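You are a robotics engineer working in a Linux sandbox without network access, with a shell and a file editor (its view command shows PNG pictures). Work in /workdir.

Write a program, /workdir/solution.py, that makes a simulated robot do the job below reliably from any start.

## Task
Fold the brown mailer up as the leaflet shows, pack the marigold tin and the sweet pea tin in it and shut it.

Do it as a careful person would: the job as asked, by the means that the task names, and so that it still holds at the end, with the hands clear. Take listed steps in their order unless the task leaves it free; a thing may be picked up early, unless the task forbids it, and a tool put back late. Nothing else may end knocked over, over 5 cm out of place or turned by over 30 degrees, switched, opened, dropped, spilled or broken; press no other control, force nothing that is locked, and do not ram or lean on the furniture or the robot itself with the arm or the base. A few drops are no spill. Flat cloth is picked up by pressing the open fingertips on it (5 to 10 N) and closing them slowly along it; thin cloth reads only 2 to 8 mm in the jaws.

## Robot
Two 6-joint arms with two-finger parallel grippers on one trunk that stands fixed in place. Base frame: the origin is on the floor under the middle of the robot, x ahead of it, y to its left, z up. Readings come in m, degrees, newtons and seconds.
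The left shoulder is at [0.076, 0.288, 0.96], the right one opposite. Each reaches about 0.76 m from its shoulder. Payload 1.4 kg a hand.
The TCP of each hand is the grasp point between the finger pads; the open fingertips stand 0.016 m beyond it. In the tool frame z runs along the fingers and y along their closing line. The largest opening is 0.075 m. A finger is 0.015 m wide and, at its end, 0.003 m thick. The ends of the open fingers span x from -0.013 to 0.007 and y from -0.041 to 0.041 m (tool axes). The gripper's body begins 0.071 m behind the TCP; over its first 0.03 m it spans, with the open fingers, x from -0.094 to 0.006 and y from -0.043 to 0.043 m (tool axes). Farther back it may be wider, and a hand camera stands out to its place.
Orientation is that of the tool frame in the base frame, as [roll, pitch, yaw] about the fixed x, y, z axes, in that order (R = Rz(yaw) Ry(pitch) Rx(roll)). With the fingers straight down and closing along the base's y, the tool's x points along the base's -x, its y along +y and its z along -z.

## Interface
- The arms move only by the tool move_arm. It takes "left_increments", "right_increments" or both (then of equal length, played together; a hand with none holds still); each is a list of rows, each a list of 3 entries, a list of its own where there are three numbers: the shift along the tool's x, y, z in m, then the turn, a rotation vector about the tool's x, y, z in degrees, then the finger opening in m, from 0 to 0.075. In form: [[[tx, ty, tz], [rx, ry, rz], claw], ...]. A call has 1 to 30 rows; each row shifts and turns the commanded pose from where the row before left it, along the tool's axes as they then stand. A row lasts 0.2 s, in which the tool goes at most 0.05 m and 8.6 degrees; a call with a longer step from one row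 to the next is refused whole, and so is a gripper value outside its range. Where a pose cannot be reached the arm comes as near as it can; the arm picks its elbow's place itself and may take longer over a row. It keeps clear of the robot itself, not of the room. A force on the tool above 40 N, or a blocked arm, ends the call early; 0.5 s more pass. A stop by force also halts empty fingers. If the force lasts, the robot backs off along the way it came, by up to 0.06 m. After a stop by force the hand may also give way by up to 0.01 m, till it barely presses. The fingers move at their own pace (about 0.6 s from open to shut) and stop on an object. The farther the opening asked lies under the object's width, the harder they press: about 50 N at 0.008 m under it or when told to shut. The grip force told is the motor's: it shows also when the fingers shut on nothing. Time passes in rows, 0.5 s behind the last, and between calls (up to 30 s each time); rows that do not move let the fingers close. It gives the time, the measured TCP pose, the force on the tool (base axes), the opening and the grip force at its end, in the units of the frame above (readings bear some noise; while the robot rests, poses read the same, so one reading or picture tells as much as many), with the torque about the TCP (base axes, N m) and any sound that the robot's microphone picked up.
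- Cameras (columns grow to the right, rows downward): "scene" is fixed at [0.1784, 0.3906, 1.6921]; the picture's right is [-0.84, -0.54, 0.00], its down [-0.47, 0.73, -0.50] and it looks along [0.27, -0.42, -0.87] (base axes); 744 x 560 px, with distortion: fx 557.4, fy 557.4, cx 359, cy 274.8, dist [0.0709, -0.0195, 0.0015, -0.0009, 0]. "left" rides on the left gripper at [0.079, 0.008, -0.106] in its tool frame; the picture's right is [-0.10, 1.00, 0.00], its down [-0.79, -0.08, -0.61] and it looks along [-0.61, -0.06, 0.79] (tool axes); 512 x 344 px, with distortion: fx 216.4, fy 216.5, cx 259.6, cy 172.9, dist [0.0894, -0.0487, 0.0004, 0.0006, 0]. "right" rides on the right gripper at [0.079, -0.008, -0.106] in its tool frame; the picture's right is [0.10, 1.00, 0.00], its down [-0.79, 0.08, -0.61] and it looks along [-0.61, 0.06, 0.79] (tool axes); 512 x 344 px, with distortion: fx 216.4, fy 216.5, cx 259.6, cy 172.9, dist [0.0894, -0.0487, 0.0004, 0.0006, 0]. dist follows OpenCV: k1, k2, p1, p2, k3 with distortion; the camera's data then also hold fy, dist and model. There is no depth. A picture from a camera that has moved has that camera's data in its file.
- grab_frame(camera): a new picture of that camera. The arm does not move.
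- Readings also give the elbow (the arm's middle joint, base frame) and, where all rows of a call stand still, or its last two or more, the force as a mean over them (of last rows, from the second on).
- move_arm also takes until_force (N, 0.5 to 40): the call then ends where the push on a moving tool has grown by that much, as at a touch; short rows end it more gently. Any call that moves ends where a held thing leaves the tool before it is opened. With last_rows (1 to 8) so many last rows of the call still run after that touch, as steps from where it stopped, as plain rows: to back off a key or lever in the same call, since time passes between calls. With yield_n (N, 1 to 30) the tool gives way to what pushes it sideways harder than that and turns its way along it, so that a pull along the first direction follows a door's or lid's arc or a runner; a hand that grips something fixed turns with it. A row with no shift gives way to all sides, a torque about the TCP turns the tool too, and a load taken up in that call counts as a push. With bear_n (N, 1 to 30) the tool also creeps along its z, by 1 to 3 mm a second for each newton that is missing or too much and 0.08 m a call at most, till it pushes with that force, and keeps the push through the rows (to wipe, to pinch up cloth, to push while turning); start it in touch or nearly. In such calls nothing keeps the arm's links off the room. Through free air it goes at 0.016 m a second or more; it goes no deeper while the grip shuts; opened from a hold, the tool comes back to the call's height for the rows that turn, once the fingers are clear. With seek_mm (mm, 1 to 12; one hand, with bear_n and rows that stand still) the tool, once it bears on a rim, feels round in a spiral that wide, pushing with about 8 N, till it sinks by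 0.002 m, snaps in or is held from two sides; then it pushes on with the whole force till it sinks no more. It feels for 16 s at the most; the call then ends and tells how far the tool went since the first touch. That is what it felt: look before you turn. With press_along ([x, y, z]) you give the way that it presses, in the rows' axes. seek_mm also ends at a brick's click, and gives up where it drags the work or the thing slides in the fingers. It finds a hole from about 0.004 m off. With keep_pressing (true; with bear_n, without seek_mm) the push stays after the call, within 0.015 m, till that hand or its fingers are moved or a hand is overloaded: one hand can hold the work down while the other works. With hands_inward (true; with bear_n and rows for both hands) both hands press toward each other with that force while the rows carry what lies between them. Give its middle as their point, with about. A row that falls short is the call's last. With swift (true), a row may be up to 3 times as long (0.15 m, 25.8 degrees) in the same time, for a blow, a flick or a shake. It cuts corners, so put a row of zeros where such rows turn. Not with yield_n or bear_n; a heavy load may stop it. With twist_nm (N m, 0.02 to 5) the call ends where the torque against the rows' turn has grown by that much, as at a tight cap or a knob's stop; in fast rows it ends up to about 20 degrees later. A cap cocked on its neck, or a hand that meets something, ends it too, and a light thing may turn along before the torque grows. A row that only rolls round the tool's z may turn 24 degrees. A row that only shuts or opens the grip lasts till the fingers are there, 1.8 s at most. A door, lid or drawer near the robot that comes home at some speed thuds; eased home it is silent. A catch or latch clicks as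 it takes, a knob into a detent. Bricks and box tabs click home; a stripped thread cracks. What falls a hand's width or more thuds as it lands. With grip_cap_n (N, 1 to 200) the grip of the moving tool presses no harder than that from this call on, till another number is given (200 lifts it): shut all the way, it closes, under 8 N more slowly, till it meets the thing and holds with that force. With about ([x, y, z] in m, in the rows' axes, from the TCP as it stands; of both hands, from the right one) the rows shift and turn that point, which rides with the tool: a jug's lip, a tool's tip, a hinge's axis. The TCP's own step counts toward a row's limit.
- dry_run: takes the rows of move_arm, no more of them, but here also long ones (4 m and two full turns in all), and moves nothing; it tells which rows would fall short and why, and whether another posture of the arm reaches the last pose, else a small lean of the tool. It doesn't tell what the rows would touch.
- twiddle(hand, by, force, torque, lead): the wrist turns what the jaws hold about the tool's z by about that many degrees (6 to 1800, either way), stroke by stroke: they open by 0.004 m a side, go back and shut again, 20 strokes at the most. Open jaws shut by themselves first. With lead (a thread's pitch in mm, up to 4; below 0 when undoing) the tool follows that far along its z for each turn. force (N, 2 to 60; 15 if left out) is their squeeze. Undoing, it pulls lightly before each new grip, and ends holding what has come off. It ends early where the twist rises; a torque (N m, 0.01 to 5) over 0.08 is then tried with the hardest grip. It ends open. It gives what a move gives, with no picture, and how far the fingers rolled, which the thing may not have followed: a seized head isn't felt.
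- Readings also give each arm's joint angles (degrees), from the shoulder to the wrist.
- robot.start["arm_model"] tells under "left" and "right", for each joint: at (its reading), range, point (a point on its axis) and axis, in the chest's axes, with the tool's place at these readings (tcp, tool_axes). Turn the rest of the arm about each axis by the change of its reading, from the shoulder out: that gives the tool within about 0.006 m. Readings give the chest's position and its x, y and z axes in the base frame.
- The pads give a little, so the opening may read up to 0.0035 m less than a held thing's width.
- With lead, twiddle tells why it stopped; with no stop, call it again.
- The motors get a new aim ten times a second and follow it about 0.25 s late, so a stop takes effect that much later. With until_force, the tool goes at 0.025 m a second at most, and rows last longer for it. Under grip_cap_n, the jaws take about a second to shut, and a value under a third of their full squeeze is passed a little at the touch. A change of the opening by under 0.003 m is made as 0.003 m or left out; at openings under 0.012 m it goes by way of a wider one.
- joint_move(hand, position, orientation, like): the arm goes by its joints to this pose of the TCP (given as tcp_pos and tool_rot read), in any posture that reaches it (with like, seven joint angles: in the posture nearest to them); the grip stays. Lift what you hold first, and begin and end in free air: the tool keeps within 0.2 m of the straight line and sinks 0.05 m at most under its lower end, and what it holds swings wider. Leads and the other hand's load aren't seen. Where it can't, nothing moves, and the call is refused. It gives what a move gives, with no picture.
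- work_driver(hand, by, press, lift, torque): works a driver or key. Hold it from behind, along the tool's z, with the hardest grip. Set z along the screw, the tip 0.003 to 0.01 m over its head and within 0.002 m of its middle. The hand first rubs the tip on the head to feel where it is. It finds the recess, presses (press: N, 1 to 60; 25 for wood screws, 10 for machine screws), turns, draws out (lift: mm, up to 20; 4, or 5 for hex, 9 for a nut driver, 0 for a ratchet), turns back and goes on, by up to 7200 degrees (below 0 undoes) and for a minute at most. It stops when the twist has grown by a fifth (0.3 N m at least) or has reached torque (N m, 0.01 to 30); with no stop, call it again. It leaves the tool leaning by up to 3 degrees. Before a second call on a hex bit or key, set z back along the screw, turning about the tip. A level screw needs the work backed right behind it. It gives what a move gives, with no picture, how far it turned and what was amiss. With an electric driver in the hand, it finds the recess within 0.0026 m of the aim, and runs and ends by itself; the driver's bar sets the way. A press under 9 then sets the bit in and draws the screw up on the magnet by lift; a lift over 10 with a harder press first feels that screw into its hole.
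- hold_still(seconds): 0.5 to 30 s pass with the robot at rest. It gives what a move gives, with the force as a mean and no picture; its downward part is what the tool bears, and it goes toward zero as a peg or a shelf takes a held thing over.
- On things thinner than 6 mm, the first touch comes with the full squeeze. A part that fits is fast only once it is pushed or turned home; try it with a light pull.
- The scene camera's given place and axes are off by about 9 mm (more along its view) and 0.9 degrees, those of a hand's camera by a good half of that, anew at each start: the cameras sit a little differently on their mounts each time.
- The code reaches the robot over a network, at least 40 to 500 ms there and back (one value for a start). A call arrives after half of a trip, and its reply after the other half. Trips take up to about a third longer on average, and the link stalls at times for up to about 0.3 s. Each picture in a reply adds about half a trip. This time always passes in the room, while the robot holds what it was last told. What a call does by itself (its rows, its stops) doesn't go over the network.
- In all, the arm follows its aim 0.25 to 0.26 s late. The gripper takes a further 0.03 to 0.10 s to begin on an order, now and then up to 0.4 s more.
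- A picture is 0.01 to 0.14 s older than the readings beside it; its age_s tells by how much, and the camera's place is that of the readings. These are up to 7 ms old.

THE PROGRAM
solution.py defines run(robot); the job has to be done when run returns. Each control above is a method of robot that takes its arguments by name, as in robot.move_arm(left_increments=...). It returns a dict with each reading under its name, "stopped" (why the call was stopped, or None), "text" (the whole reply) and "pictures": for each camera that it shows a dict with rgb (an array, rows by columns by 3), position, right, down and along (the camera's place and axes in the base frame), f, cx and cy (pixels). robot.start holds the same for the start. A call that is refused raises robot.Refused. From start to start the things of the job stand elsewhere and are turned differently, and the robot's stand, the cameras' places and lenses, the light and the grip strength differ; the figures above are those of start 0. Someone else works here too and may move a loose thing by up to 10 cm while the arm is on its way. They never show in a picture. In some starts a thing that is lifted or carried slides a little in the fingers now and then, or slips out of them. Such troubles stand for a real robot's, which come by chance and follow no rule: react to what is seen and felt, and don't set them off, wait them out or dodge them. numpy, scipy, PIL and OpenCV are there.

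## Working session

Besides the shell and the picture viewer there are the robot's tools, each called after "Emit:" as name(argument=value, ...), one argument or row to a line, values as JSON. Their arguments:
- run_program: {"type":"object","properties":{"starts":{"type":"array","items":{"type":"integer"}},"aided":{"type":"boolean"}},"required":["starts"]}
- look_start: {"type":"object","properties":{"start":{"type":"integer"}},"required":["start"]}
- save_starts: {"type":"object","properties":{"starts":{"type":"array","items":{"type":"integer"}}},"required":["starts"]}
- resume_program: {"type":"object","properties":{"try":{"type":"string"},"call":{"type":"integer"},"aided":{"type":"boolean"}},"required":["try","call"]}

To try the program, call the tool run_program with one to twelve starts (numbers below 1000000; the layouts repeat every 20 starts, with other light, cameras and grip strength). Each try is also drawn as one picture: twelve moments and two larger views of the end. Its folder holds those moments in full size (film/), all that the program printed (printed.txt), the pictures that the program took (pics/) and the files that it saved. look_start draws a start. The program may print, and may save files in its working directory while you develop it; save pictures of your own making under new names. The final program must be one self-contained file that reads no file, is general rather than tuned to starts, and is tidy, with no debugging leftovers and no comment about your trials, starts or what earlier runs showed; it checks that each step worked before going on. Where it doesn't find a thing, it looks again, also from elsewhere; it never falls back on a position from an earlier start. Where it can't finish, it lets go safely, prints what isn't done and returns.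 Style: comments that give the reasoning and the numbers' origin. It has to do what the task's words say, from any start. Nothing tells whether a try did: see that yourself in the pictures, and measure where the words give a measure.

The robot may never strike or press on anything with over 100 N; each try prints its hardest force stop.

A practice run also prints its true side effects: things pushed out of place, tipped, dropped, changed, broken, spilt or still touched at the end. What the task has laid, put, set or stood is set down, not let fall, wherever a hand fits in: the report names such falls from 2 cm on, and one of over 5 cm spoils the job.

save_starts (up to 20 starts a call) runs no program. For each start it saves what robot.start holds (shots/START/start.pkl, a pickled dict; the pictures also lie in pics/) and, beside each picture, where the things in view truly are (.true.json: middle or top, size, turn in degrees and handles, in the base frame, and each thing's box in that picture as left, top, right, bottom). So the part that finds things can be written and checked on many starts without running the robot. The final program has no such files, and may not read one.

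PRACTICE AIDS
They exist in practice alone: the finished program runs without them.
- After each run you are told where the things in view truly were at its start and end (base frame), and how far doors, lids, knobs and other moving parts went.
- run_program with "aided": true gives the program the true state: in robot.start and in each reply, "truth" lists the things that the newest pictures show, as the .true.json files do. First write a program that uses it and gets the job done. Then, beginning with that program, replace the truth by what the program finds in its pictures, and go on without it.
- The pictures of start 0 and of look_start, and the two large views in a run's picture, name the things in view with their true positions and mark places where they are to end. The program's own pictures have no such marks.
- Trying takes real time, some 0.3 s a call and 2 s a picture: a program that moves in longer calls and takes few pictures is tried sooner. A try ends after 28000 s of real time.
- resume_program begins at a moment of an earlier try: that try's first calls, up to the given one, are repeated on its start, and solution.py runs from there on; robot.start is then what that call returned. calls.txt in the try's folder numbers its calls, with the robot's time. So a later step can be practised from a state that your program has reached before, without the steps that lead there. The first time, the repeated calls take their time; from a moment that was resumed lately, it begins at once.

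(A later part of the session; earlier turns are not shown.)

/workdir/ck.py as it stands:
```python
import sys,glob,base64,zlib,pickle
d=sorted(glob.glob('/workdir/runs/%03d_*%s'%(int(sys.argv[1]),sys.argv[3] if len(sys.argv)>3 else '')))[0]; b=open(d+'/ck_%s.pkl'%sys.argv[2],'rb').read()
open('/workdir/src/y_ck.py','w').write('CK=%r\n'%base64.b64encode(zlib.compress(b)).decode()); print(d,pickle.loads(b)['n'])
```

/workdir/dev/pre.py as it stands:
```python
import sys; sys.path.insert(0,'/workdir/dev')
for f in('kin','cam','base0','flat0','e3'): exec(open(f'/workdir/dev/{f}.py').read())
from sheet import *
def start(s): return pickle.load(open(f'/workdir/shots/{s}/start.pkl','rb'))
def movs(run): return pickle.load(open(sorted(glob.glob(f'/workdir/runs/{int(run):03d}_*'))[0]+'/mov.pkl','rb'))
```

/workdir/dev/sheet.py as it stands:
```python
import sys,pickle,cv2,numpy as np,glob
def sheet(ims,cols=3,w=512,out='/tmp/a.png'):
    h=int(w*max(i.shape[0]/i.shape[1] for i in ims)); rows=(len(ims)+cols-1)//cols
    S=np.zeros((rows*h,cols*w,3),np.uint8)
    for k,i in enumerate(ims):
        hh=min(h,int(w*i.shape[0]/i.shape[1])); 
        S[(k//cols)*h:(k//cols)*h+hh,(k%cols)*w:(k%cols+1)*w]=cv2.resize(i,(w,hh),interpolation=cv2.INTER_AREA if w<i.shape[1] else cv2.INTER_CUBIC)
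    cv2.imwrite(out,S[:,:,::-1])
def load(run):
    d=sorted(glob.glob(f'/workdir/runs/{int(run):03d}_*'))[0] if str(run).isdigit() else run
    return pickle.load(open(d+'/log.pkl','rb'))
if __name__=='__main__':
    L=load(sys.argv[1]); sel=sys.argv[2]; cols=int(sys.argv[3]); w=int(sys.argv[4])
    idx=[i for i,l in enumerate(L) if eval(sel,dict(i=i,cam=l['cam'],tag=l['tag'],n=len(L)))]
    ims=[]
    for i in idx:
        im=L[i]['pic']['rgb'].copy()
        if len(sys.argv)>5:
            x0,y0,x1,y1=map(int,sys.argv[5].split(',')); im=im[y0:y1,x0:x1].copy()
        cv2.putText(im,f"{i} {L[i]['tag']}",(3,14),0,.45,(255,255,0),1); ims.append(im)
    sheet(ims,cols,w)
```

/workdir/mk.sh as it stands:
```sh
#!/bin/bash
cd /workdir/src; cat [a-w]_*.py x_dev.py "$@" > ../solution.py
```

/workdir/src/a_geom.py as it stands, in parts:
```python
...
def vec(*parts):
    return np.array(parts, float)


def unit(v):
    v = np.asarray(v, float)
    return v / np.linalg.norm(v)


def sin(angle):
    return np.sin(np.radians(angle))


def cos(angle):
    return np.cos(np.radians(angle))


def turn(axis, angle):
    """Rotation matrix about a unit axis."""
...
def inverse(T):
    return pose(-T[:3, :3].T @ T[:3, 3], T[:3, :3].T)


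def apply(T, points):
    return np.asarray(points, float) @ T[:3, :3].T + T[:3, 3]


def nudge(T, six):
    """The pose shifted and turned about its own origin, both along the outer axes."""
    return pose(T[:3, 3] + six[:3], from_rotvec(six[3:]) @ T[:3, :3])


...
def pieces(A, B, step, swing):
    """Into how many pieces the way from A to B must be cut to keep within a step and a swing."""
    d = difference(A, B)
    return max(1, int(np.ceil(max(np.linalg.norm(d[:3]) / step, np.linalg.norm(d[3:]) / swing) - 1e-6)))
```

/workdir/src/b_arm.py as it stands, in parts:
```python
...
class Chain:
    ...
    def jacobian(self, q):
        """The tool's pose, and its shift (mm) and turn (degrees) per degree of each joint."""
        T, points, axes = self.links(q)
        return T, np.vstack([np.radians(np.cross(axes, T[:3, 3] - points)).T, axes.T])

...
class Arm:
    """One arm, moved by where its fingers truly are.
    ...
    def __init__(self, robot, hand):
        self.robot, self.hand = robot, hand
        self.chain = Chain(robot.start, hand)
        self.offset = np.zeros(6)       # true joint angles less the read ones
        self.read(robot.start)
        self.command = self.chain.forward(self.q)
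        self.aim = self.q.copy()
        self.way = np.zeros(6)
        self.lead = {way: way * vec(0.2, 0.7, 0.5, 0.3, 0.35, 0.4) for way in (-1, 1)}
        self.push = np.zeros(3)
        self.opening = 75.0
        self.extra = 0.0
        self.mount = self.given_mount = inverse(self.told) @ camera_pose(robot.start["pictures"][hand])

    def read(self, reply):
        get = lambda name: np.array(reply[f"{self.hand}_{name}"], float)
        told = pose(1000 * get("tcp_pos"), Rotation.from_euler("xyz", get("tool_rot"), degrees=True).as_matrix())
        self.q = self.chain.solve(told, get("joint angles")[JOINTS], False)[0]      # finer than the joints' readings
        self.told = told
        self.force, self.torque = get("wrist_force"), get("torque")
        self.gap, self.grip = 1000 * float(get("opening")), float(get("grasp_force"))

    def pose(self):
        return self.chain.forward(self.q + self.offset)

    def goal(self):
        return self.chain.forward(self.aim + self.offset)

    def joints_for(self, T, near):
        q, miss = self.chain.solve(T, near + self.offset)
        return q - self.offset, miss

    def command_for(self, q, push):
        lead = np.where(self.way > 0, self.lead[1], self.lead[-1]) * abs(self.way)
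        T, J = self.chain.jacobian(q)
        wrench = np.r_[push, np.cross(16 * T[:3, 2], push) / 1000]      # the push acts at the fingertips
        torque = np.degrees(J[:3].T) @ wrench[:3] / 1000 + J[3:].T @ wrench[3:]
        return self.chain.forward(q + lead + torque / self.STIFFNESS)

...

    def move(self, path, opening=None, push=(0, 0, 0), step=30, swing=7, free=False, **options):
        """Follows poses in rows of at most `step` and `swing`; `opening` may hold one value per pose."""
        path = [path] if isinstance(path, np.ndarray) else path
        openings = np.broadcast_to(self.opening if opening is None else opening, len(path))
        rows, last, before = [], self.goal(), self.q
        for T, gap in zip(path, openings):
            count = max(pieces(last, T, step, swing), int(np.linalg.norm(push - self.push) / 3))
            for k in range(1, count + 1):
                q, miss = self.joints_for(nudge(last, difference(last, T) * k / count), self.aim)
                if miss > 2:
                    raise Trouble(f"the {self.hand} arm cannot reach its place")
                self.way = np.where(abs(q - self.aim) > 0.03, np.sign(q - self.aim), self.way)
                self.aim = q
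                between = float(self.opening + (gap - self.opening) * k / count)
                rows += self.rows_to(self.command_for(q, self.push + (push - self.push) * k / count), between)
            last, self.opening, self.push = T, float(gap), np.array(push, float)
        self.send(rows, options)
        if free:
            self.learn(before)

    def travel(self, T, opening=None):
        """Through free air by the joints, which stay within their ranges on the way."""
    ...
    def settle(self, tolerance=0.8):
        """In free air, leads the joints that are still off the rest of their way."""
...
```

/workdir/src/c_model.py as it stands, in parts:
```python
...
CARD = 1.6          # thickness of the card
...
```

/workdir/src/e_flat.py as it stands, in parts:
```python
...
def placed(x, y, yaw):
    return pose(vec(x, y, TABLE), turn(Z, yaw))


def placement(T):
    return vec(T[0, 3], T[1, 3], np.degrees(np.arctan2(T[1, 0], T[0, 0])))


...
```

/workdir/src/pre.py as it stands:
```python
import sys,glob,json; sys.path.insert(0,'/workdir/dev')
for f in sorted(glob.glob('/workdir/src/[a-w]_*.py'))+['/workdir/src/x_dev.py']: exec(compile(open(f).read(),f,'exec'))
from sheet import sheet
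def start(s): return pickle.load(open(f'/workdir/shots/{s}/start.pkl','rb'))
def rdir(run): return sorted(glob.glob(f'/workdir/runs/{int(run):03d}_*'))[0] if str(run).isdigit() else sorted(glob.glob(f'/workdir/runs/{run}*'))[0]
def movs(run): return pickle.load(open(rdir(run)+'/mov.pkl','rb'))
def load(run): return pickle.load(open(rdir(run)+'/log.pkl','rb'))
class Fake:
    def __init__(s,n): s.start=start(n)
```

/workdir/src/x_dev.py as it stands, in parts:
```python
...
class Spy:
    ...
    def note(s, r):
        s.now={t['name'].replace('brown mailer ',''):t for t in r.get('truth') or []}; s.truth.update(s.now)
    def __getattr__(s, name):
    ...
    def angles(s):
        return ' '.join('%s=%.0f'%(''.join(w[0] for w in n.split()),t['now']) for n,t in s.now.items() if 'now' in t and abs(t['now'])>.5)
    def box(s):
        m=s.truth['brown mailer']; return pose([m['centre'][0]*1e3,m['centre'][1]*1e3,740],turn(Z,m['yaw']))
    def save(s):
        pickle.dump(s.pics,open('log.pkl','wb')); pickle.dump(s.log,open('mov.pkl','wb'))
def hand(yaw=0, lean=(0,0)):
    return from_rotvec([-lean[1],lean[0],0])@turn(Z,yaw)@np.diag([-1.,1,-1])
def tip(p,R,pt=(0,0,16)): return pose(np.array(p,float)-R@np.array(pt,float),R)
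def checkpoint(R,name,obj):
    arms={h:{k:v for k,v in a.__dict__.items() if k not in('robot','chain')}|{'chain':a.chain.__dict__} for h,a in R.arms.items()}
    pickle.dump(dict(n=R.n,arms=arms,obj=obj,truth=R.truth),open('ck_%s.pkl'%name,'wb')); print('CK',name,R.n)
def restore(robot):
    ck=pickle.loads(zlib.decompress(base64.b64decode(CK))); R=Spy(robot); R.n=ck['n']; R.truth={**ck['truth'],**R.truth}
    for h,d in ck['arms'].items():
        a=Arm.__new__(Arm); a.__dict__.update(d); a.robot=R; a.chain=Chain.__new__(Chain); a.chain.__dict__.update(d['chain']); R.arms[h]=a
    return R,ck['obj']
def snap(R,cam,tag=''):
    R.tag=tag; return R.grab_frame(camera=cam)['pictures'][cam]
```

```bash
cd /workdir/src && python3 - <<'E'
s=open('b_arm.py').read()
s=s.replace('''        self.push = np.zeros(3)
''','''        self.push = np.zeros(6)         # force on the surroundings and its moment about the TCP
''')
s=s.replace('''        T, J = self.chain.jacobian(q)
        wrench = np.r_[push, np.cross(16 * T[:3, 2], push) / 1000]      # the push acts at the fingertips
        torque = np.degrees(J[:3].T) @ wrench[:3] / 1000 + J[3:].T @ wrench[3:]
''','''        J = self.chain.jacobian(q)[1]
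        torque = np.degrees(J[:3].T) @ push[:3] / 1000 + J[3:].T @ push[3:]
''')
s=s.replace("push=(0, 0, 0), step=30","force=(0, 0, 0), at=16 * Z, step=30")
s=s.replace('''            count = max(pieces(last, T, step, swing), int(np.linalg.norm(push - self.push) / 3))
''','''            push = np.r_[force, np.cross(T[:3, :3] @ at, force) / 1000]
            count = max(pieces(last, T, step, swing), int(np.linalg.norm(push - self.push) / 3))
''')
s=s.replace("float(gap), np.array(push, float)","float(gap), push")
open('b_arm.py','w').write(s)
s=open('x_dev.py').read()
s=s.replace("a.robot=R;","a.robot=R; a.push=np.r_[a.push,0,0,0][:6];")
s=s.replace("""pose([m['centre'][0]*1e3,m['centre'][1]*1e3,740],turn(Z,m['yaw']))""","""pose([m['centre'][0]*1e3,m['centre'][1]*1e3,740],turn(Z,s.yaw()))
    def yaw(s):
        y=s.truth['brown mailer']['yaw']; ys=[y]
        for n,o in(('back wall',0),('front wall',180),('left outer wall',-90),('right outer wall',90),('lid',0),('tuck flap',0)):
            if n in s.now: a=s.now[n]['axis']; ys.append(y+(np.degrees(np.arctan2(a[1],a[0]))+o-y+180)%360-180)
        return np.median(ys)""")
open('x_dev.py','w').write(s)
E
cat > u_exp.txt <<'E'
E
rm u_exp.txt; cat > z1.py <<'E'
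class W: pass
def boxnow(): return W.K@W.R.box()
def jaws(o,tilt=0,lean=0,flip=1):
    # tool y = flip*o ; tilt>0 leans the top toward +o ; lean>0 leans the top toward Z x o
    o=np.array(o,float); y=flip*o; R=np.c_[np.cross(y,-Z),y,-Z]
    return turn(np.cross(Z,o),tilt)@turn(o,-lean)@R
def best_flip(a,M,make):
    sc={}
    for f in(1,-1):
        m=1e9; q=a.chain.home
        for T in make(f):
            q,miss=a.joints_for(M@T,q); m=min(m,-miss*10 if miss>1 else np.minimum(q-a.chain.limits[:,0],a.chain.limits[:,1]-q)[5])
        sc[f]=m
    f=max(sc,key=sc.get)
    if sc[f]<0: print('UNREACH',sc)
    return f
def rep(a,tag,pt=(0,0,16)):
    M=boxnow(); print(W.R.n,tag,apply(inverse(M)@a.pose(),pt),'gap %.1f/%.0f'%(a.gap,a.grip),'F',M[:3,:3].T@a.force,W.R.angles(),placement(inverse(W.M0)@M),W.R.truth['brown mailer']['tilt'] or '')
def up(a,dz=80,opening=None):
    a.move(nudge(a.goal(),vec(0,0,8,0,0,0)),step=4); a.move(nudge(a.goal(),vec(0,0,dz-8,0,0,0)),opening=opening,free=True)
def park(a):
    s=1 if a.hand=='left' else -1; a.travel(pose([300,s*400,920],hand()))
def lift_edge(a,E,o,L,phi=35,c=5,F=8,tag='',pics=False):
    M=boxnow(); E=vec(*E,0); o=vec(*o,0); ex=16+a.extra
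    I=E+(c-75)*o+CARD*Z
    def P(f,gap,t): return tip(I,jaws(o,-t,0,f),(0,-f*gap/2,ex))
    f=best_flip(a,M,lambda f:[P(f,75,-1.2),P(f,60,phi)])
    T=P(f,75,-1.2)
    a.travel(M@nudge(T,vec(0,0,60,0,0,0)),75); a.move(M@nudge(T,vec(0,0,10,0,0,0)),free=True); a.settle(); snap(W.R,a.hand,tag+' above')
    a.move(M@T,force=-F*Z,step=3); rep(a,'down',(0,f*37.5,ex))
    g=75-c-4
    a.move(M@P(f,g,-1.2),opening=g,force=-F*Z,step=2); rep(a,'closed',(0,f*g/2,ex))
    b=75-c-L; at=vec(0,-f*g/2,16)
    for ts in(np.linspace(2,10,3),np.linspace(14,phi,6)):
        th=[t+np.degrees(np.arcsin(b/L*sin(t))) for t in ts]; gs=[np.sqrt(L*L+b*b+2*L*b*cos(x))-4 for x in th]
        a.move([M@P(f,g,t) for g,t in zip(gs,ts)],opening=gs,force=-.75*F*Z,at=at,swing=2.5); rep(a,'tilt%.0f'%ts[-1],(0,f*gs[-1]/2,ex))
    if pics: snap(W.R,a.hand,tag+' tilted'); snap(W.R,'scene',tag+' tilted')
    a.move(M@P(f,75,phi),opening=75,force=-.5*F*Z,at=at,step=3)
    up(a,60); rep(a,'rest')
def begin(robot):
    R,obj=restore(robot); W.R=R
    if isinstance(obj,dict): W.K,W.M0=obj['K'],obj['M0']
    else: W.K=obj@inverse(R.box()); W.M0=obj
    return R,R.arms['left'],R.arms['right']
def ck(name): checkpoint(W.R,name,dict(K=W.K,M0=W.M0))
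E
cat > t3.py <<'E'
def run(robot):
    R,L,Rt=begin(robot)
    try:
        lift_edge(L,(-193,0),(-1,0),50,35,tag='side',pics=True)
        lift_edge(L,(-30,-105.4),(0,-1),52,25,tag='front',pics=True)
        lift_edge(L,(-20,257),(0,1),47,45,tag='tuck',pics=True)
        park(L); snap(R,'scene'); ck('p1')
    finally: R.save()
E
python3 ../ck.py 18 cal; /workdir/mk.sh y_ck.py z1.py t3.py
```

```text
/workdir/runs/018_start17 46
```

Emit:
resume_program(
  try="018_start17",
  call=46,
  aided=true,
)

```text
start 17: the program crashed; ended at 121 s after 31 calls; force stops 0; side effects: none; picture: runs/019_start17/film.png
truly, at the start (base frame, m): brown mailer middle [0.356, 0.076, 0.741], turned -77.0 degrees; marigold tin middle [0.4, -0.254, 0.764], turned -82.0 degrees; brown mailer inside top [0.36, 0.076, 0.742], turned -77.0 degrees; sweet pea tin middle [0.49, -0.235, 0.764], turned -74.0 degrees; brown mailer front wall middle [0.279, 0.058, 0.741], turned to 0.0 degrees (shut 90.0, open 0.0); brown mailer left front ear middle [0.256, 0.162, 0.741], turned to -0.0 degrees (shut 90.0, open 0.0); brown mailer left outer wall middle [0.331, 0.185, 0.741], turned to -0.0 degrees (shut 90.0, open 0.0); brown mailer left wall top middle [0.324, 0.212, 0.741], turned to 0.0 degrees (shut 90.0, open 0.0); brown mailer back wall middle [0.434, 0.094, 0.741], turned to -0.0 degrees (shut 90.0, open 0.0); brown mailer left back ear middle [0.408, 0.197, 0.741], turned to 0.0 degrees (shut 90.0, open 0.0); brown mailer right front ear middle [0.304, -0.046, 0.741], turned to -0.0 degrees (shut 90.0, open 0.0); brown mailer right outer wall middle [0.381, -0.034, 0.741], turned to -0.0 degrees (shut 90.0, open 0.0); brown mailer left inner wall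 middle [0.318, 0.239, 0.741], turned to 0.0 degrees (shut 90.0, open 0.0); seed tin board middle [0.445, -0.244, 0.745], turned -78.0 degrees; brown mailer right wall top middle [0.388, -0.061, 0.741], turned to 0.0 degrees (shut 90.0, open 0.0); brown mailer right back ear middle [0.456, -0.011, 0.741], turned to 0.0 degrees (shut 90.0, open 0.0)
truly, at the end (base frame, m): brown mailer middle [0.356, 0.076, 0.741], turned -77.0 degrees; marigold tin middle [0.4, -0.254, 0.764], turned -82.0 degrees; brown mailer inside top [0.36, 0.077, 0.742], turned -77.0 degrees; sweet pea tin middle [0.49, -0.235, 0.764], turned -74.0 degrees; brown mailer front wall middle [0.279, 0.058, 0.743], turned to 3.4 degrees (shut 90.0, open 0.0); brown mailer left front ear middle [0.256, 0.162, 0.742], turned to 0.0 degrees (shut 90.0, open 0.0); brown mailer left outer wall middle [0.331, 0.185, 0.741], turned to 0.0 degrees (shut 90.0, open 0.0); brown mailer left wall top middle [0.324, 0.213, 0.741], turned to 0.2 degrees (shut 90.0, open 0.0); brown mailer right front ear middle [0.304, -0.045, 0.742], turned to 0.0 degrees (shut 90.0, open 0.0); brown mailer back wall middle [0.433, 0.094, 0.741], turned to -0.0 degrees (shut 90.0, open 0.0); brown mailer right outer wall middle [0.381, -0.033, 0.741], turned to 0.0 degrees (shut 90.0, open 0.0); brown mailer left inner wall middle [0.318, 0.24, 0.741], turned to -0.0 degrees (shut 90.0, open 0.0); brown mailer left back ear middle [0.408, 0.198, 0.741], turned to 0.0 degrees (shut 90.0, open 0.0); brown mailer right wall top middle [0.388, -0.061, 0.741], turned to -0.0 degrees (shut 90.0, open 0.0); brown mailer right back ear middle [0.456, -0.01, 0.741], turned to 0.0 degrees (shut 90.0, open 0.0); brown mailer right inner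 wall middle [0.394, -0.088, 0.741], turned to -0.0 degrees (shut 90.0, open 0.0)
truly, parts that move: brown mailer front wall turns from 90 (shut) to 0 (open) degrees: 0 at the start, 0 to 15.9 on the way, 3.4 at the end; brown mailer left front ear turns from 90 (shut) to 0 (open) degrees: -0 at the start, -0 to -0 on the way, 0 at the end; brown mailer left outer wall turns from 90 (shut) to 0 (open) degrees: -0 at the start, -0 to -0 on the way, 0 at the end; brown mailer left wall top turns from 90 (shut) to 0 (open) degrees: 0 at the start, 0 to 7.6 on the way, 0.2 at the end; brown mailer back wall turns from 90 (shut) to 0 (open) degrees: -0 at the start, -0 to -0 on the way, -0 at the end; brown mailer left back ear turns from 90 (shut) to 0 (open) degrees: 0 at the start, 0 to 0 on the way, 0 at the end; brown mailer right front ear turns from 90 (shut) to 0 (open) degrees: -0 at the start, -0 to -0 on the way, 0 at the end; brown mailer right outer wall turns from 90 (shut) to 0 (open) degrees: -0 at the start, -0 to -0 on the way, 0 at the end
54 down [-198.7   -0.9   -1.3] gap 74.9/0 F [-1.2 -3.1 11.2]  [0. 0. 0.] 
55 closed [-193.2   -0.9   -0.8] gap 67.4/7 F [-2.9 -2.   8.6]  [0. 0. 0.] 
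56 tilt10 [-192.5   -0.7   12.7] gap 66.5/2 F [-3.4 -2.3  6.6] liw=7 lwt=8 [0. 0. 0.] 
57 tilt35 [-176.7   -0.9   39.8] gap 62.4/0 F [-3.1 -1.8  7.7]  [-1.   0.2  0. ] 
62 rest [-153.2    2.1   84.5] gap 74.9/0 F [ 1.9  0.8 -3.1]  [-1.   0.2  0. ] 
69 down [ -30.  -111.5   -0.9] gap 74.9/0 F [ 1.2  0.5 10. ]  [-1.   0.2  0. ] 
70 closed [ -31.  -104.4   -0.6] gap 67.4/6 F [-1.5 -4.   8.9]  [0. 0. 0.] 
71 tilt10 [ -31.3 -103.7   13.5] gap 66.7/3 F [-1.1 -4.7  7.4] fw=16 [0. 0. 0.] 
72 tilt25 [-31.2 -96.1  30.4] gap 62.6/0 F [-1.7 -3.7  7.2] fw=3 [0. 0. 0.] 
77 rest [-29.4 -69.5  79.8] gap 74.9/0 F [-0.3  0.5 -1.3] fw=3 [0. 0. 0.] 
UNREACH {1: np.float64(-2667.434758343329), -1: np.float64(-68.79878075806351)}
Traceback (most recent call last):
  File "solution.py", line 516, in run
    lift_edge(L,(-20,257),(0,1),47,45,tag='tuck',pics=True)
    ~~~~~~~~~^^^^^^^^^^^^^^^^^^^^^^^^^^^^^^^^^^^^^^^^^^^^^^
  File "solution.py", line 494, in lift_edge
    a.travel(M@nudge(T,vec(0,0,60,0,0,0)),75); a.move(M@nudge(T,vec(0,0,10,0,0,0)),free=True); a.settle(); snap(W.R,a.hand,tag+' above')
    ~~~~~~~~^^^^^^^^^^^^^^^^^^^^^^^^^^^^^^^^^
  File "solution.py", line 213, in travel
    raise Trouble(f"the {self.hand} arm cannot reach its place")
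<run_path>.Trouble: the left arm cannot reach its place
```

```bash
cd /workdir/src && python3 - <<'E'
s=open('z1.py').read()
a=s.index("    b=75-c-L; at="); b=s.index("    if pics: snap")
s=s[:a]+'''    at=vec(0,-f*g/2,16); b=75-c-L
    a.move(M@P(f,g,-1.2),opening=0,force=-F*Z,grip_cap_n=cap); rep(a,'capped',(0,f*g/2,ex))
    for ts in(np.linspace(2,10,3),np.linspace(13,phi*.7,4),np.linspace(phi*.78,phi,4)):
        th=[t+np.degrees(np.arcsin(b/L*sin(t))) for t in ts]; gs=[np.sqrt(L*L+b*b+2*L*b*cos(x))-2 for x in th]
        a.move([M@P(f,g,t) for g,t in zip(gs,ts)],force=-F*Z,at=at,swing=2.5); rep(a,'tilt%.0f'%ts[-1],(0,f*gs[-1]/2,ex))
'''+s[b:]
s=s.replace("F=8,tag","F=8,cap=4,tag").replace("force=-.5*F*Z,at=at,step=3)","force=-.5*F*Z,at=at,step=3,grip_cap_n=200)")
open('z1.py','w').write(s)
E
cat > t3.py <<'E'
def run(robot):
    R,L,Rt=begin(robot)
    try:
        lift_edge(L,(-193,0),(-1,0),50,40,tag='side',pics=True)
        lift_edge(L,(-30,-105.4),(0,-1),52,25,tag='front',pics=True)
        lift_edge(L,(-122.5,171),(-1,0),44,45,tag='wing',pics=True)
        park(L); snap(R,'scene'); ck('p1')
    finally: R.save()
E
/workdir/mk.sh y_ck.py z1.py t3.py
```

```text
(no output)
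```

Emit:
resume_program(
  try="018_start17",
  call=46,
  aided=true,
)

```text
start 17: the program crashed; ended at 157 s after 44 calls; force stops 0; side effects: wj mailer lid is still touched; picture: runs/020_start17/film.png
truly, at the start (base frame, m): brown mailer middle [0.356, 0.076, 0.741], turned -77.0 degrees; marigold tin middle [0.4, -0.254, 0.764], turned -82.0 degrees; brown mailer inside top [0.36, 0.076, 0.742], turned -77.0 degrees; sweet pea tin middle [0.49, -0.235, 0.764], turned -74.0 degrees; brown mailer front wall middle [0.279, 0.058, 0.741], turned to 0.0 degrees (shut 90.0, open 0.0); brown mailer left front ear middle [0.256, 0.162, 0.741], turned to -0.0 degrees (shut 90.0, open 0.0); brown mailer left outer wall middle [0.331, 0.185, 0.741], turned to -0.0 degrees (shut 90.0, open 0.0); brown mailer left wall top middle [0.324, 0.212, 0.741], turned to 0.0 degrees (shut 90.0, open 0.0); brown mailer back wall middle [0.434, 0.094, 0.741], turned to -0.0 degrees (shut 90.0, open 0.0); brown mailer left back ear middle [0.408, 0.197, 0.741], turned to 0.0 degrees (shut 90.0, open 0.0); brown mailer right front ear middle [0.304, -0.046, 0.741], turned to -0.0 degrees (shut 90.0, open 0.0); brown mailer right outer wall middle [0.381, -0.034, 0.741], turned to -0.0 degrees (shut 90.0, open 0.0); brown mailer left inner wall middle [0.318, 0.239, 0.741], turned to 0.0 degrees (shut 90.0, open 0.0); seed tin board middle [0.445, -0.244, 0.745], turned -78.0 degrees; brown mailer right wall top middle [0.388, -0.061, 0.741], turned to 0.0 degrees (shut 90.0, open 0.0); brown mailer right back ear middle [0.456, -0.011, 0.741], turned to 0.0 degrees (shut 90.0, open 0.0)
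truly, at the end (base frame, m): brown mailer middle [0.354, 0.08, 0.741], turned -77.0 degrees; marigold tin middle [0.4, -0.254, 0.764], turned -82.0 degrees; brown mailer inside top [0.358, 0.081, 0.742], turned -77.0 degrees; sweet pea tin middle [0.49, -0.235, 0.764], turned -74.0 degrees; brown mailer left lid wing middle [0.488, 0.211, 0.741], turned to 0.0 degrees (shut 90.0, open 0.0); brown mailer lid middle [0.508, 0.116, 0.741], turned to 0.0 degrees (shut 90.0, open 0.0); brown mailer tuck flap middle [0.581, 0.133, 0.741], turned to 0.1 degrees (shut 90.0, open 0.0); brown mailer left back ear middle [0.406, 0.202, 0.741], turned to 0.0 degrees (shut 90.0, open 0.0); brown mailer back wall middle [0.432, 0.098, 0.741], turned to -0.0 degrees (shut 90.0, open 0.0); brown mailer right lid wing middle [0.532, 0.022, 0.741], turned to 0.0 degrees (shut 90.0, open 0.0); brown mailer left outer wall middle [0.329, 0.189, 0.741], turned to -0.0 degrees (shut 90.0, open 0.0); brown mailer left wall top middle [0.322, 0.217, 0.741], turned to 0.4 degrees (shut 90.0, open 0.0); brown mailer right back ear middle [0.454, -0.006, 0.741], turned to 0.0 degrees (shut 90.0, open 0.0); brown mailer left inner wall middle [0.316, 0.244, 0.741], turned to -0.3 degrees (shut 90.0, open 0.0); brown mailer right outer wall middle [0.379, -0.029, 0.741], turned to -0.0 degrees (shut 90.0, open 0.0); brown mailer left front ear middle [0.254, 0.166, 0.741], turned to 0.0 degrees (shut 90.0, open 0.0)
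truly, parts that move: brown mailer front wall turns from 90 (shut) to 0 (open) degrees: 0 at the start, 0 to 0.3 on the way, 0.1 at the end; brown mailer left front ear turns from 90 (shut) to 0 (open) degrees: -0 at the start, -0 to -0 on the way, 0 at the end; brown mailer left outer wall turns from 90 (shut) to 0 (open) degrees: -0 at the start, -0 to -0 on the way, -0 at the end; brown mailer left wall top turns from 90 (shut) to 0 (open) degrees: 0 at the start, 0 to 7.6 on the way, 0.4 at the end; brown mailer back wall turns from 90 (shut) to 0 (open) degrees: -0 at the start, -0 to -0 on the way, -0 at the end; brown mailer left back ear turns from 90 (shut) to 0 (open) degrees: 0 at the start, 0 to 0 on the way, 0 at the end; brown mailer right front ear turns from 90 (shut) to 0 (open) degrees: -0 at the start, -0 to -0 on the way, 0 at the end; brown mailer right outer wall turns from 90 (shut) to 0 (open) degrees: -0 at the start, -0 to -0 on the way, -0 at the end
54 down [-199.     1.    -1.5] gap 74.9/0 F [-2.1 -2.1 12. ]  [0. 0. 0.] 
55 closed [-193.5    0.9   -1.1] gap 67.0/6 F [-3.6 -1.3  9.8]  [0. 0. 0.] 
56 capped [-193.5    0.9   -1.1] gap 67.0/6 F [-3.9 -1.4  9.3]  [0. 0. 0.] 
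57 tilt10 [-193.3    1.1   13.3] gap 66.5/4 F [-2.6 -0.9 11.1] liw=8 lwt=8 [0. 0. 0.] 
58 tilt28 [-173.9   -1.2   24.4] gap 25.9/0 F [-2.8 -2.5  7.8]  [-2.9  0.7 -1.2] 
59 tilt40 [-160.8   -0.1   23.9] gap 0.0/33 F [-5.  -3.9  4.4]  [-4.9  1.2 -1.2] 
64 rest [-154.9    3.9   88.8] gap 74.6/0 F [ 1.3  0.8 -1.6]  [ 2.9 -0.7 -0.7] 
70 down [ -32.6 -112.7   -0.1] gap 74.4/0 F [-2.6 -2.3 10.4]  [ 2.9 -0.7 -0.7] 
71 closed [ -33.7 -105.5   -0.6] gap 66.7/5 F [-0.8 -5.  10.4]  [ 3.9 -0.9 -0.7] 
72 capped [ -33.6 -105.5   -0.6] gap 66.7/5 F [-2.1 -5.4 10.3]  [ 3.9 -0.9 -0.7] 
73 tilt10 [-33.3 -97.8  11.4] gap 47.5/0 F [-2.3 -3.2 10.3]  [ 4.4 -3.1 -0.7] 
74 tilt18 [-33.4 -85.8  14.9] gap 20.4/0 F [-1.3 -1.2  4.2]  [ 5.2 -8.4 -0.7] 
75 tilt25 [-32.6 -77.4  16.9] gap 0.0/6 F [-2.4 -1.3  4.3]  [  5.2 -12.5  -0.6] 
80 rest [-31.1 -67.6  76.8] gap 74.9/0 F [-1.  -1.  -1.9]  [ 3.9 -5.  -0.7] 
UNREACH {1: np.float64(-940.4827495024899), -1: np.float64(-1419.8785642957564)}
87 down [-129.6  169.7    0.7] gap 74.9/0 F [-1.  -2.  12.4]  [ 3.9 -5.  -0.7] 
88 closed [-121.8  169.4    0.9] gap 66.7/4 F [-3.5 -5.4  9.7]  [ 3.  -4.8 -0.7] 
89 capped [-121.7  169.4    1.1] gap 66.7/4 F [-2.2 -4.1 10.7]  [ 3.  -4.8 -0.7] 
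90 tilt10 [-102.6  168.3   11.4] gap 19.2/1 F [-2.9 -8.4  8.8]  [-3.4 -1.3  0. ] 
Traceback (most recent call last):
  File "solution.py", line 517, in run
    lift_edge(L,(-122.5,171),(-1,0),44,45,tag='wing',pics=True)
    ~~~~~~~~~^^^^^^^^^^^^^^^^^^^^^^^^^^^^^^^^^^^^^^^^^^^^^^^^^^
  File "solution.py", line 502, in lift_edge
    a.move([M@P(f,g,t) for g,t in zip(gs,ts)],force=-F*Z,at=at,swing=2.5); rep(a,'tilt%.0f'%ts[-1],(0,f*gs[-1]/2,ex))
    ~~~~~~^^^^^^^^^^^^^^^^^^^^^^^^^^^^^^^^^^^^^^^^^^^^^^^^^^^^^^^^^^^^^^^
  File "solution.py", line 199, in move
    raise Trouble(f"the {self.hand} arm cannot reach its place")
<run_path>.Trouble: the left arm cannot reach its place
```

```bash
cd /workdir/src && cat >> z1.py <<'E'
def relook(a,tag=''):
    pass
def drag(a,goal,F=7,spot=(0,0)):
    M=boxnow(); p0=placement(M); p1=np.array(goal,float); ex=16+a.extra
    n=int(max(np.linalg.norm(p1[:2]-p0[:2])/12,abs(p1[2]-p0[2])/4))+1
    Ms=[placed(*p) for p in np.linspace(p0,p1,n+1)]
    best=None
    for ang in range(0,360,30):
        T=tip((*spot,CARD),jaws((cos(ang),sin(ang),0)),(0,0,ex)); q=a.chain.home; m=1e9
        for Mk in Ms[::3]+Ms[-1:]:
            q,miss=a.joints_for(Mk@T,q); m=min(m,-miss if miss>1 else np.minimum(q-a.chain.limits[:,0],a.chain.limits[:,1]-q)[5])
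        if best is None or m>best[0]: best=(m,T)
    T=best[1]
    a.travel(M@nudge(T,vec(0,0,60,0,0,0)),75); a.move(M@nudge(T,vec(0,0,8,0,0,0)),free=True); a.settle()
    a.move(M@T,force=-F*Z,step=3)
    d=unit(np.r_[p1[:2]-p0[:2],0]+1e-9)
    a.move([Mk@T for Mk in Ms[1:]],force=-F*Z+1.5*d,step=14); rep(a,'dragged')
    up(a,70); print(placement(boxnow()))
def hold(a,p,o,tilt=26,lean=0,F=10,gap=0):
    M=boxnow(); ex=16+a.extra; o=vec(*o,0)
    P=lambda f:tip((*p,CARD),jaws(o,tilt,lean,f),(0,f*(gap/2+2.3),ex))
    T=P(best_flip(a,M,lambda f:[P(f)]))
    a.travel(M@nudge(T,vec(0,0,70,0,0,0)),gap); a.move(M@nudge(T,vec(0,0,8,0,0,0)),free=True); a.settle()
    a.move(M@T,force=-F*Z,step=3); rep(a,'hold')
def catch(a,E,o,tilt=20,gap=30,Fz=4,Fi=4,c=5,lean=0):
    # outer finger's pad, leaning outward
    M=boxnow(); E=vec(*E,0); o=vec(*o,0); ex=16+a.extra
    P=lambda f,p,t=tilt:tip(p,jaws(o,t,lean,f),(0,f*gap/2,ex))
    f=best_flip(a,M,lambda f:[P(f,E+c*o)]); pt=(0,f*gap/2,ex); ow=M[:3,:3]@o; z0=2.3*sin(tilt)*Z
    a.travel(M@P(f,E+c*o+50*Z),gap); a.move(M@P(f,E+c*o+8*Z),free=True); a.settle()
    a.move(M@P(f,E+c*o+z0),force=-Fz*Z,at=pt,step=3); rep(a,'down',pt)
    a.move(M@P(f,E+z0),force=-Fz*Z-(Fz+Fi)*ow,at=pt,step=2); rep(a,'in',pt)
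    a.move(M@P(f,E+z0+2*Z),force=-Fi*ow,at=pt,step=2); rep(a,'unload',pt)
    return M,f,pt,P
E
cat > t3.py <<'E'
def run(robot):
    R,L,Rt=begin(robot)
    try:
        drag(L,(345,150,0)); park(L); snap(R,'scene'); ck('rot')
        hold(L,(0,30),(0,1))
        a=Rt; o=-Y
        M,f,pt,P=catch(a,(25,-105.4),(0,-1)); ow=M[:3,:3]@o; H=vec(25,-53.5,.8)
        arc=lambda th,r:H+r*(o*cos(th)+Z*sin(th))
        for th in(10,20,30):
            a.move([M@P(f,arc(t,52)) for t in(th-5,th)],force=-3*ow,at=pt,step=3); rep(a,'arc%d'%th,pt)
        snap(R,'scene'); snap(R,'right'); ck('caught')
    finally: R.save()
E
/workdir/mk.sh y_ck.py z1.py t3.py
```

```text
(no output)
```

Emit:
resume_program(
  try="018_start17",
  call=46,
  aided=true,
)

```text
start 17: the program crashed; ended at 116 s after 20 calls; force stops 0; side effects: wj mailer is still touched; picture: runs/021_start17/film.png
truly, at the start (base frame, m): brown mailer middle [0.356, 0.076, 0.741], turned -77.0 degrees; marigold tin middle [0.4, -0.254, 0.764], turned -82.0 degrees; brown mailer inside top [0.36, 0.076, 0.742], turned -77.0 degrees; sweet pea tin middle [0.49, -0.235, 0.764], turned -74.0 degrees; brown mailer front wall middle [0.279, 0.058, 0.741], turned to 0.0 degrees (shut 90.0, open 0.0); brown mailer left front ear middle [0.256, 0.162, 0.741], turned to -0.0 degrees (shut 90.0, open 0.0); brown mailer left outer wall middle [0.331, 0.185, 0.741], turned to -0.0 degrees (shut 90.0, open 0.0); brown mailer left wall top middle [0.324, 0.212, 0.741], turned to 0.0 degrees (shut 90.0, open 0.0); brown mailer back wall middle [0.434, 0.094, 0.741], turned to -0.0 degrees (shut 90.0, open 0.0); brown mailer left back ear middle [0.408, 0.197, 0.741], turned to 0.0 degrees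 (shut 90.0, open 0.0); brown mailer right front ear middle [0.304, -0.046, 0.741], turned to -0.0 degrees (shut 90.0, open 0.0); brown mailer right outer wall middle [0.381, -0.034, 0.741], turned to -0.0 degrees (shut 90.0, open 0.0); brown mailer left inner wall middle [0.318, 0.239, 0.741], turned to 0.0 degrees (shut 90.0, open 0.0); seed tin board middle [0.445, -0.244, 0.745], turned -78.0 degrees; brown mailer right wall top middle [0.388, -0.061, 0.741], turned to 0.0 degrees (shut 90.0, open 0.0); brown mailer right back ear middle [0.456, -0.011, 0.741], turned to 0.0 degrees (shut 90.0, open 0.0)
truly, at the end (base frame, m): brown mailer middle [0.346, 0.125, 0.741], turned -69.0 degrees; marigold tin middle [0.4, -0.254, 0.764], turned -82.0 degrees; brown mailer inside top [0.35, 0.127, 0.742], turned -69.0 degrees; sweet pea tin middle [0.49, -0.235, 0.764], turned -74.0 degrees; brown mailer back wall middle [0.42, 0.153, 0.741], turned to -0.0 degrees (shut 90.0, open 0.0); brown mailer front wall middle [0.272, 0.098, 0.741], turned to 0.0 degrees (shut 90.0, open 0.0); brown mailer right front ear middle [0.311, -0.002, 0.741], turned to 0.0 degrees (shut 90.0, open 0.0); brown mailer right back ear middle [0.456, 0.053, 0.741], turned to 0.0 degrees (shut 90.0, open 0.0); brown mailer right outer wall middle [0.385, 0.021, 0.741], turned to 0.0 degrees (shut 90.0, open 0.0); brown mailer left back ear middle [0.381, 0.253, 0.741], turned to 0.0 degrees (shut 90.0, open 0.0); brown mailer lid middle [0.494, 0.181, 0.741], turned to 0.0 degrees (shut 90.0, open 0.0); brown mailer left outer wall middle [0.306, 0.23, 0.741], turned to 0.0 degrees (shut 90.0, open 0.0); brown mailer right wall top middle [0.395, -0.006, 0.741], turned to 0.0 degrees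 (shut 90.0, open 0.0); brown mailer left wall top middle [0.297, 0.257, 0.741], turned to -0.0 degrees (shut 90.0, open 0.0); brown mailer right lid wing middle [0.529, 0.091, 0.741], turned to 0.0 degrees (shut 90.0, open 0.0); brown mailer left lid wing middle [0.461, 0.272, 0.741], turned to 0.0 degrees (shut 90.0, open 0.0)
truly, parts that move: brown mailer front wall turns from 90 (shut) to 0 (open) degrees: 0 at the start, 0 to 0 on the way, 0 at the end; brown mailer left front ear turns from 90 (shut) to 0 (open) degrees: -0 at the start, -0 to -0 on the way, 0 at the end; brown mailer left outer wall turns from 90 (shut) to 0 (open) degrees: -0 at the start, -0 to -0 on the way, 0 at the end; brown mailer left wall top turns from 90 (shut) to 0 (open) degrees: 0 at the start, 0 to 0 on the way, -0 at the end; brown mailer back wall turns from 90 (shut) to 0 (open) degrees: -0 at the start, -0 to 0.1 on the way, -0 at the end; brown mailer left back ear turns from 90 (shut) to 0 (open) degrees: 0 at the start, 0 to 0 on the way, 0 at the end; brown mailer right front ear turns from 90 (shut) to 0 (open) degrees: -0 at the start, -0 to -0 on the way, 0 at the end; brown mailer right outer wall turns from 90 (shut) to 0 (open) degrees: -0 at the start, -0 to -0 on the way, 0 at the end
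54 dragged [-29.3  21.3   3.8] gap 74.9/0 F [3.4 0.2 5.8]  [-49.8   2.5   7.1] 
[349.8 112.1 -71.9]
CK rot 58
65 hold [ 2.8 32.8  4.9] gap 0.0/41 F [-3.4 -2.7 11.4]  [-50.    1.6   7.1] 
Traceback (most recent call last):
  File "solution.py", line 552, in run
    M,f,pt,P=catch(a,(25,-105.4),(0,-1)); ow=M[:3,:3]@o; H=vec(25,-53.5,.8)
             ~~~~~^^^^^^^^^^^^^^^^^^^^^^
  File "solution.py", line 541, in catch
    a.travel(M@P(f,E+c*o+50*Z),gap); a.move(M@P(f,E+c*o+8*Z),free=True); a.settle()
    ~~~~~~~~^^^^^^^^^^^^^^^^^^^^^^^
  File "solution.py", line 215, in travel
    self.move([self.chain.forward(self.offset + q_k) for q_k in np.linspace(self.aim, q, count + 1)[1:]],
    ~~~~~~~~~^^^^^^^^^^^^^^^^^^^^^^^^^^^^^^^^^^^^^^^^^^^^^^^^^^^^^^^^^^^^^^^^^^^^^^^^^^^^^^^^^^^^^^^^^^^^
  File "solution.py", line 205, in move
    self.send(rows, options)
    ~~~~~~~~~^^^^^^^^^^^^^^^
  File "solution.py", line 224, in send
    raise Trouble(f"the {self.hand} arm stopped: {[text for text in halts if text]}")
<run_path>.Trouble: the right arm stopped: ["row 19 (row 19: the arm would meet the robot's body; short by 0.024 m and 4.0 degrees)"]
```

```bash
cd /workdir/src && python3 - <<'E'
s=open('z1.py').read()
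s=s.replace("for ang in range(0,360,30):","for ang in(90,270):")
open('z1.py','w').write(s)
s=open('t3.py').read()
s=s.replace("drag(L,(345,150,0));","drag(L,(335,150,0),spot=(168,0));")
open('t3.py','w').write(s)
E
/workdir/mk.sh y_ck.py z1.py t3.py
```

```text
(no output)
```

Emit:
resume_program(
  try="018_start17",
  call=46,
  aided=true,
)

```text
start 17: the program crashed; ended at 82 s after 0 calls; force stops 0; side effects: none; picture: runs/022_start17/film.png
truly, at the start (base frame, m): brown mailer middle [0.356, 0.076, 0.741], turned -77.0 degrees; marigold tin middle [0.4, -0.254, 0.764], turned -82.0 degrees; brown mailer inside top [0.36, 0.076, 0.742], turned -77.0 degrees; sweet pea tin middle [0.49, -0.235, 0.764], turned -74.0 degrees; brown mailer front wall middle [0.279, 0.058, 0.741], turned to 0.0 degrees (shut 90.0, open 0.0); brown mailer left front ear middle [0.256, 0.162, 0.741], turned to -0.0 degrees (shut 90.0, open 0.0); brown mailer left outer wall middle [0.331, 0.185, 0.741], turned to -0.0 degrees (shut 90.0, open 0.0); brown mailer left wall top middle [0.324, 0.212, 0.741], turned to 0.0 degrees (shut 90.0, open 0.0); brown mailer back wall middle [0.434, 0.094, 0.741], turned to -0.0 degrees (shut 90.0, open 0.0); brown mailer left back ear middle [0.408, 0.197, 0.741], turned to 0.0 degrees (shut 90.0, open 0.0); brown mailer right front ear middle [0.304, -0.046, 0.741], turned to -0.0 degrees (shut 90.0, open 0.0); brown mailer right outer wall middle [0.381, -0.034, 0.741], turned to -0.0 degrees (shut 90.0, open 0.0); brown mailer left inner wall middle [0.318, 0.239, 0.741], turned to 0.0 degrees (shut 90.0, open 0.0); seed tin board middle [0.445, -0.244, 0.745], turned -78.0 degrees; brown mailer right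 wall top middle [0.388, -0.061, 0.741], turned to 0.0 degrees (shut 90.0, open 0.0); brown mailer right back ear middle [0.456, -0.011, 0.741], turned to 0.0 degrees (shut 90.0, open 0.0)
truly, at the end (base frame, m): brown mailer middle [0.356, 0.076, 0.741], turned -77.0 degrees; marigold tin middle [0.4, -0.254, 0.764], turned -82.0 degrees; brown mailer inside top [0.36, 0.076, 0.742], turned -77.0 degrees; sweet pea tin middle [0.49, -0.235, 0.764], turned -74.0 degrees; brown mailer left inner wall middle [0.318, 0.239, 0.741], turned to -0.0 degrees (shut 90.0, open 0.0); seed tin board middle [0.445, -0.244, 0.745], turned -78.0 degrees; brown mailer left wall top middle [0.324, 0.212, 0.741], turned to -0.0 degrees (shut 90.0, open 0.0); brown mailer left outer wall middle [0.331, 0.185, 0.741], turned to 0.0 degrees (shut 90.0, open 0.0); brown mailer left back ear middle [0.408, 0.197, 0.741], turned to 0.0 degrees (shut 90.0, open 0.0); brown mailer left front ear middle [0.256, 0.162, 0.741], turned to 0.0 degrees (shut 90.0, open 0.0); brown mailer left lid wing middle [0.49, 0.206, 0.741], turned to 0.0 degrees (shut 90.0, open 0.0); brown mailer right inner wall middle [0.394, -0.088, 0.741], turned to -0.0 degrees (shut 90.0, open 0.0); brown mailer right wall top middle [0.388, -0.061, 0.741], turned to -0.0 degrees (shut 90.0, open 0.0); brown mailer back wall middle [0.434, 0.094, 0.741], turned to -0.0 degrees (shut 90.0, open 0.0); brown mailer right front ear middle [0.304, -0.046, 0.741], turned to 0.0 degrees (shut 90.0, open 0.0); brown mailer front wall middle [0.279, 0.058, 0.741], turned to 0.0 degrees (shut 90.0, open 0.0)
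truly, parts that move: brown mailer front wall turns from 90 (shut) to 0 (open) degrees: 0 at the start, 0 to 0 on the way, 0 at the end; brown mailer left front ear turns from 90 (shut) to 0 (open) degrees: -0 at the start, -0 to -0 on the way, 0 at the end; brown mailer left outer wall turns from 90 (shut) to 0 (open) degrees: -0 at the start, -0 to -0 on the way, 0 at the end; brown mailer left wall top turns from 90 (shut) to 0 (open) degrees: 0 at the start, 0 to 0 on the way, -0 at the end; brown mailer back wall turns from 90 (shut) to 0 (open) degrees: -0 at the start, -0 to -0 on the way, -0 at the end; brown mailer left back ear turns from 90 (shut) to 0 (open) degrees: 0 at the start, 0 to 0 on the way, 0 at the end; brown mailer right front ear turns from 90 (shut) to 0 (open) degrees: -0 at the start, -0 to -0 on the way, 0 at the end; brown mailer right outer wall turns from 90 (shut) to 0 (open) degrees: -0 at the start, -0 to -0 on the way, -0 at the end
Traceback (most recent call last):
  File "solution.py", line 549, in run
    drag(L,(335,150,0),spot=(168,0)); park(L); snap(R,'scene'); ck('rot')
    ~~~~^^^^^^^^^^^^^^^^^^^^^^^^^^^^
  File "solution.py", line 525, in drag
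    a.travel(M@nudge(T,vec(0,0,60,0,0,0)),75); a.move(M@nudge(T,vec(0,0,8,0,0,0)),free=True); a.settle()
    ~~~~~~~~^^^^^^^^^^^^^^^^^^^^^^^^^^^^^^^^^
  File "solution.py", line 213, in travel
    raise Trouble(f"the {self.hand} arm cannot reach its place")
<run_path>.Trouble: the left arm cannot reach its place
```

```bash
cd /workdir; cat > /tmp/t.py <<'E'
exec(open('/workdir/src/pre.py').read())
a=Arm(Fake(17),'left')
for z in(0,50,120):
  print('z',z)
  for r in range(150,760,50):
    ok=[]
    for l in range(-60,91,5):
        q,m=a.joints_for(tip((60+r,300,740+z),hand(0,(-l,0))),a.chain.home)
        if m<1: ok.append(l)
    print('  r',r,'lean toward shoulder',(min(ok),max(ok)) if ok else None,end=';')
  print()
E
python3 /tmp/t.py
```

```text
z 0
  r 150 lean toward shoulder (-60, 15);  r 200 lean toward shoulder (-55, 25);  r 250 lean toward shoulder (-45, 35);  r 300 lean toward shoulder (-35, 50);  r 350 lean toward shoulder (-25, 55);  r 400 lean toward shoulder (-15, 60);  r 450 lean toward shoulder (-5, 65);  r 500 lean toward shoulder (5, 70);  r 550 lean toward shoulder (15, 80);  r 600 lean toward shoulder (25, 85);  r 650 lean toward shoulder (40, 90);  r 700 lean toward shoulder (50, 90);  r 750 lean toward shoulder (70, 90);
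z 50
  r 150 lean toward shoulder (-60, 20);  r 200 lean toward shoulder (-50, 30);  r 250 lean toward shoulder (-40, 40);  r 300 lean toward shoulder (-30, 50);  r 350 lean toward shoulder (-20, 65);  r 400 lean toward shoulder (-15, 65);  r 450 lean toward shoulder (-5, 70);  r 500 lean toward shoulder (5, 75);  r 550 lean toward shoulder (15, 80);  r 600 lean toward shoulder (25, 85);  r 650 lean toward shoulder (40, 90);  r 700 lean toward shoulder (50, 90);  r 750 lean toward shoulder (65, 90);
z 120
  r 150 lean toward shoulder (-50, 45);  r 200 lean toward shoulder (-40, 45);  r 250 lean toward shoulder (-30, 50);  r 300 lean toward shoulder (-20, 60);  r 350 lean toward shoulder (-15, 70);  r 400 lean toward shoulder (-5, 75);  r 450 lean toward shoulder (0, 80);  r 500 lean toward shoulder (10, 85);  r 550 lean toward shoulder (20, 85);  r 600 lean toward shoulder (30, 90);  r 650 lean toward shoulder (40, 90);  r 700 lean toward shoulder (55, 90);  r 750 lean toward shoulder (70, 90);
```

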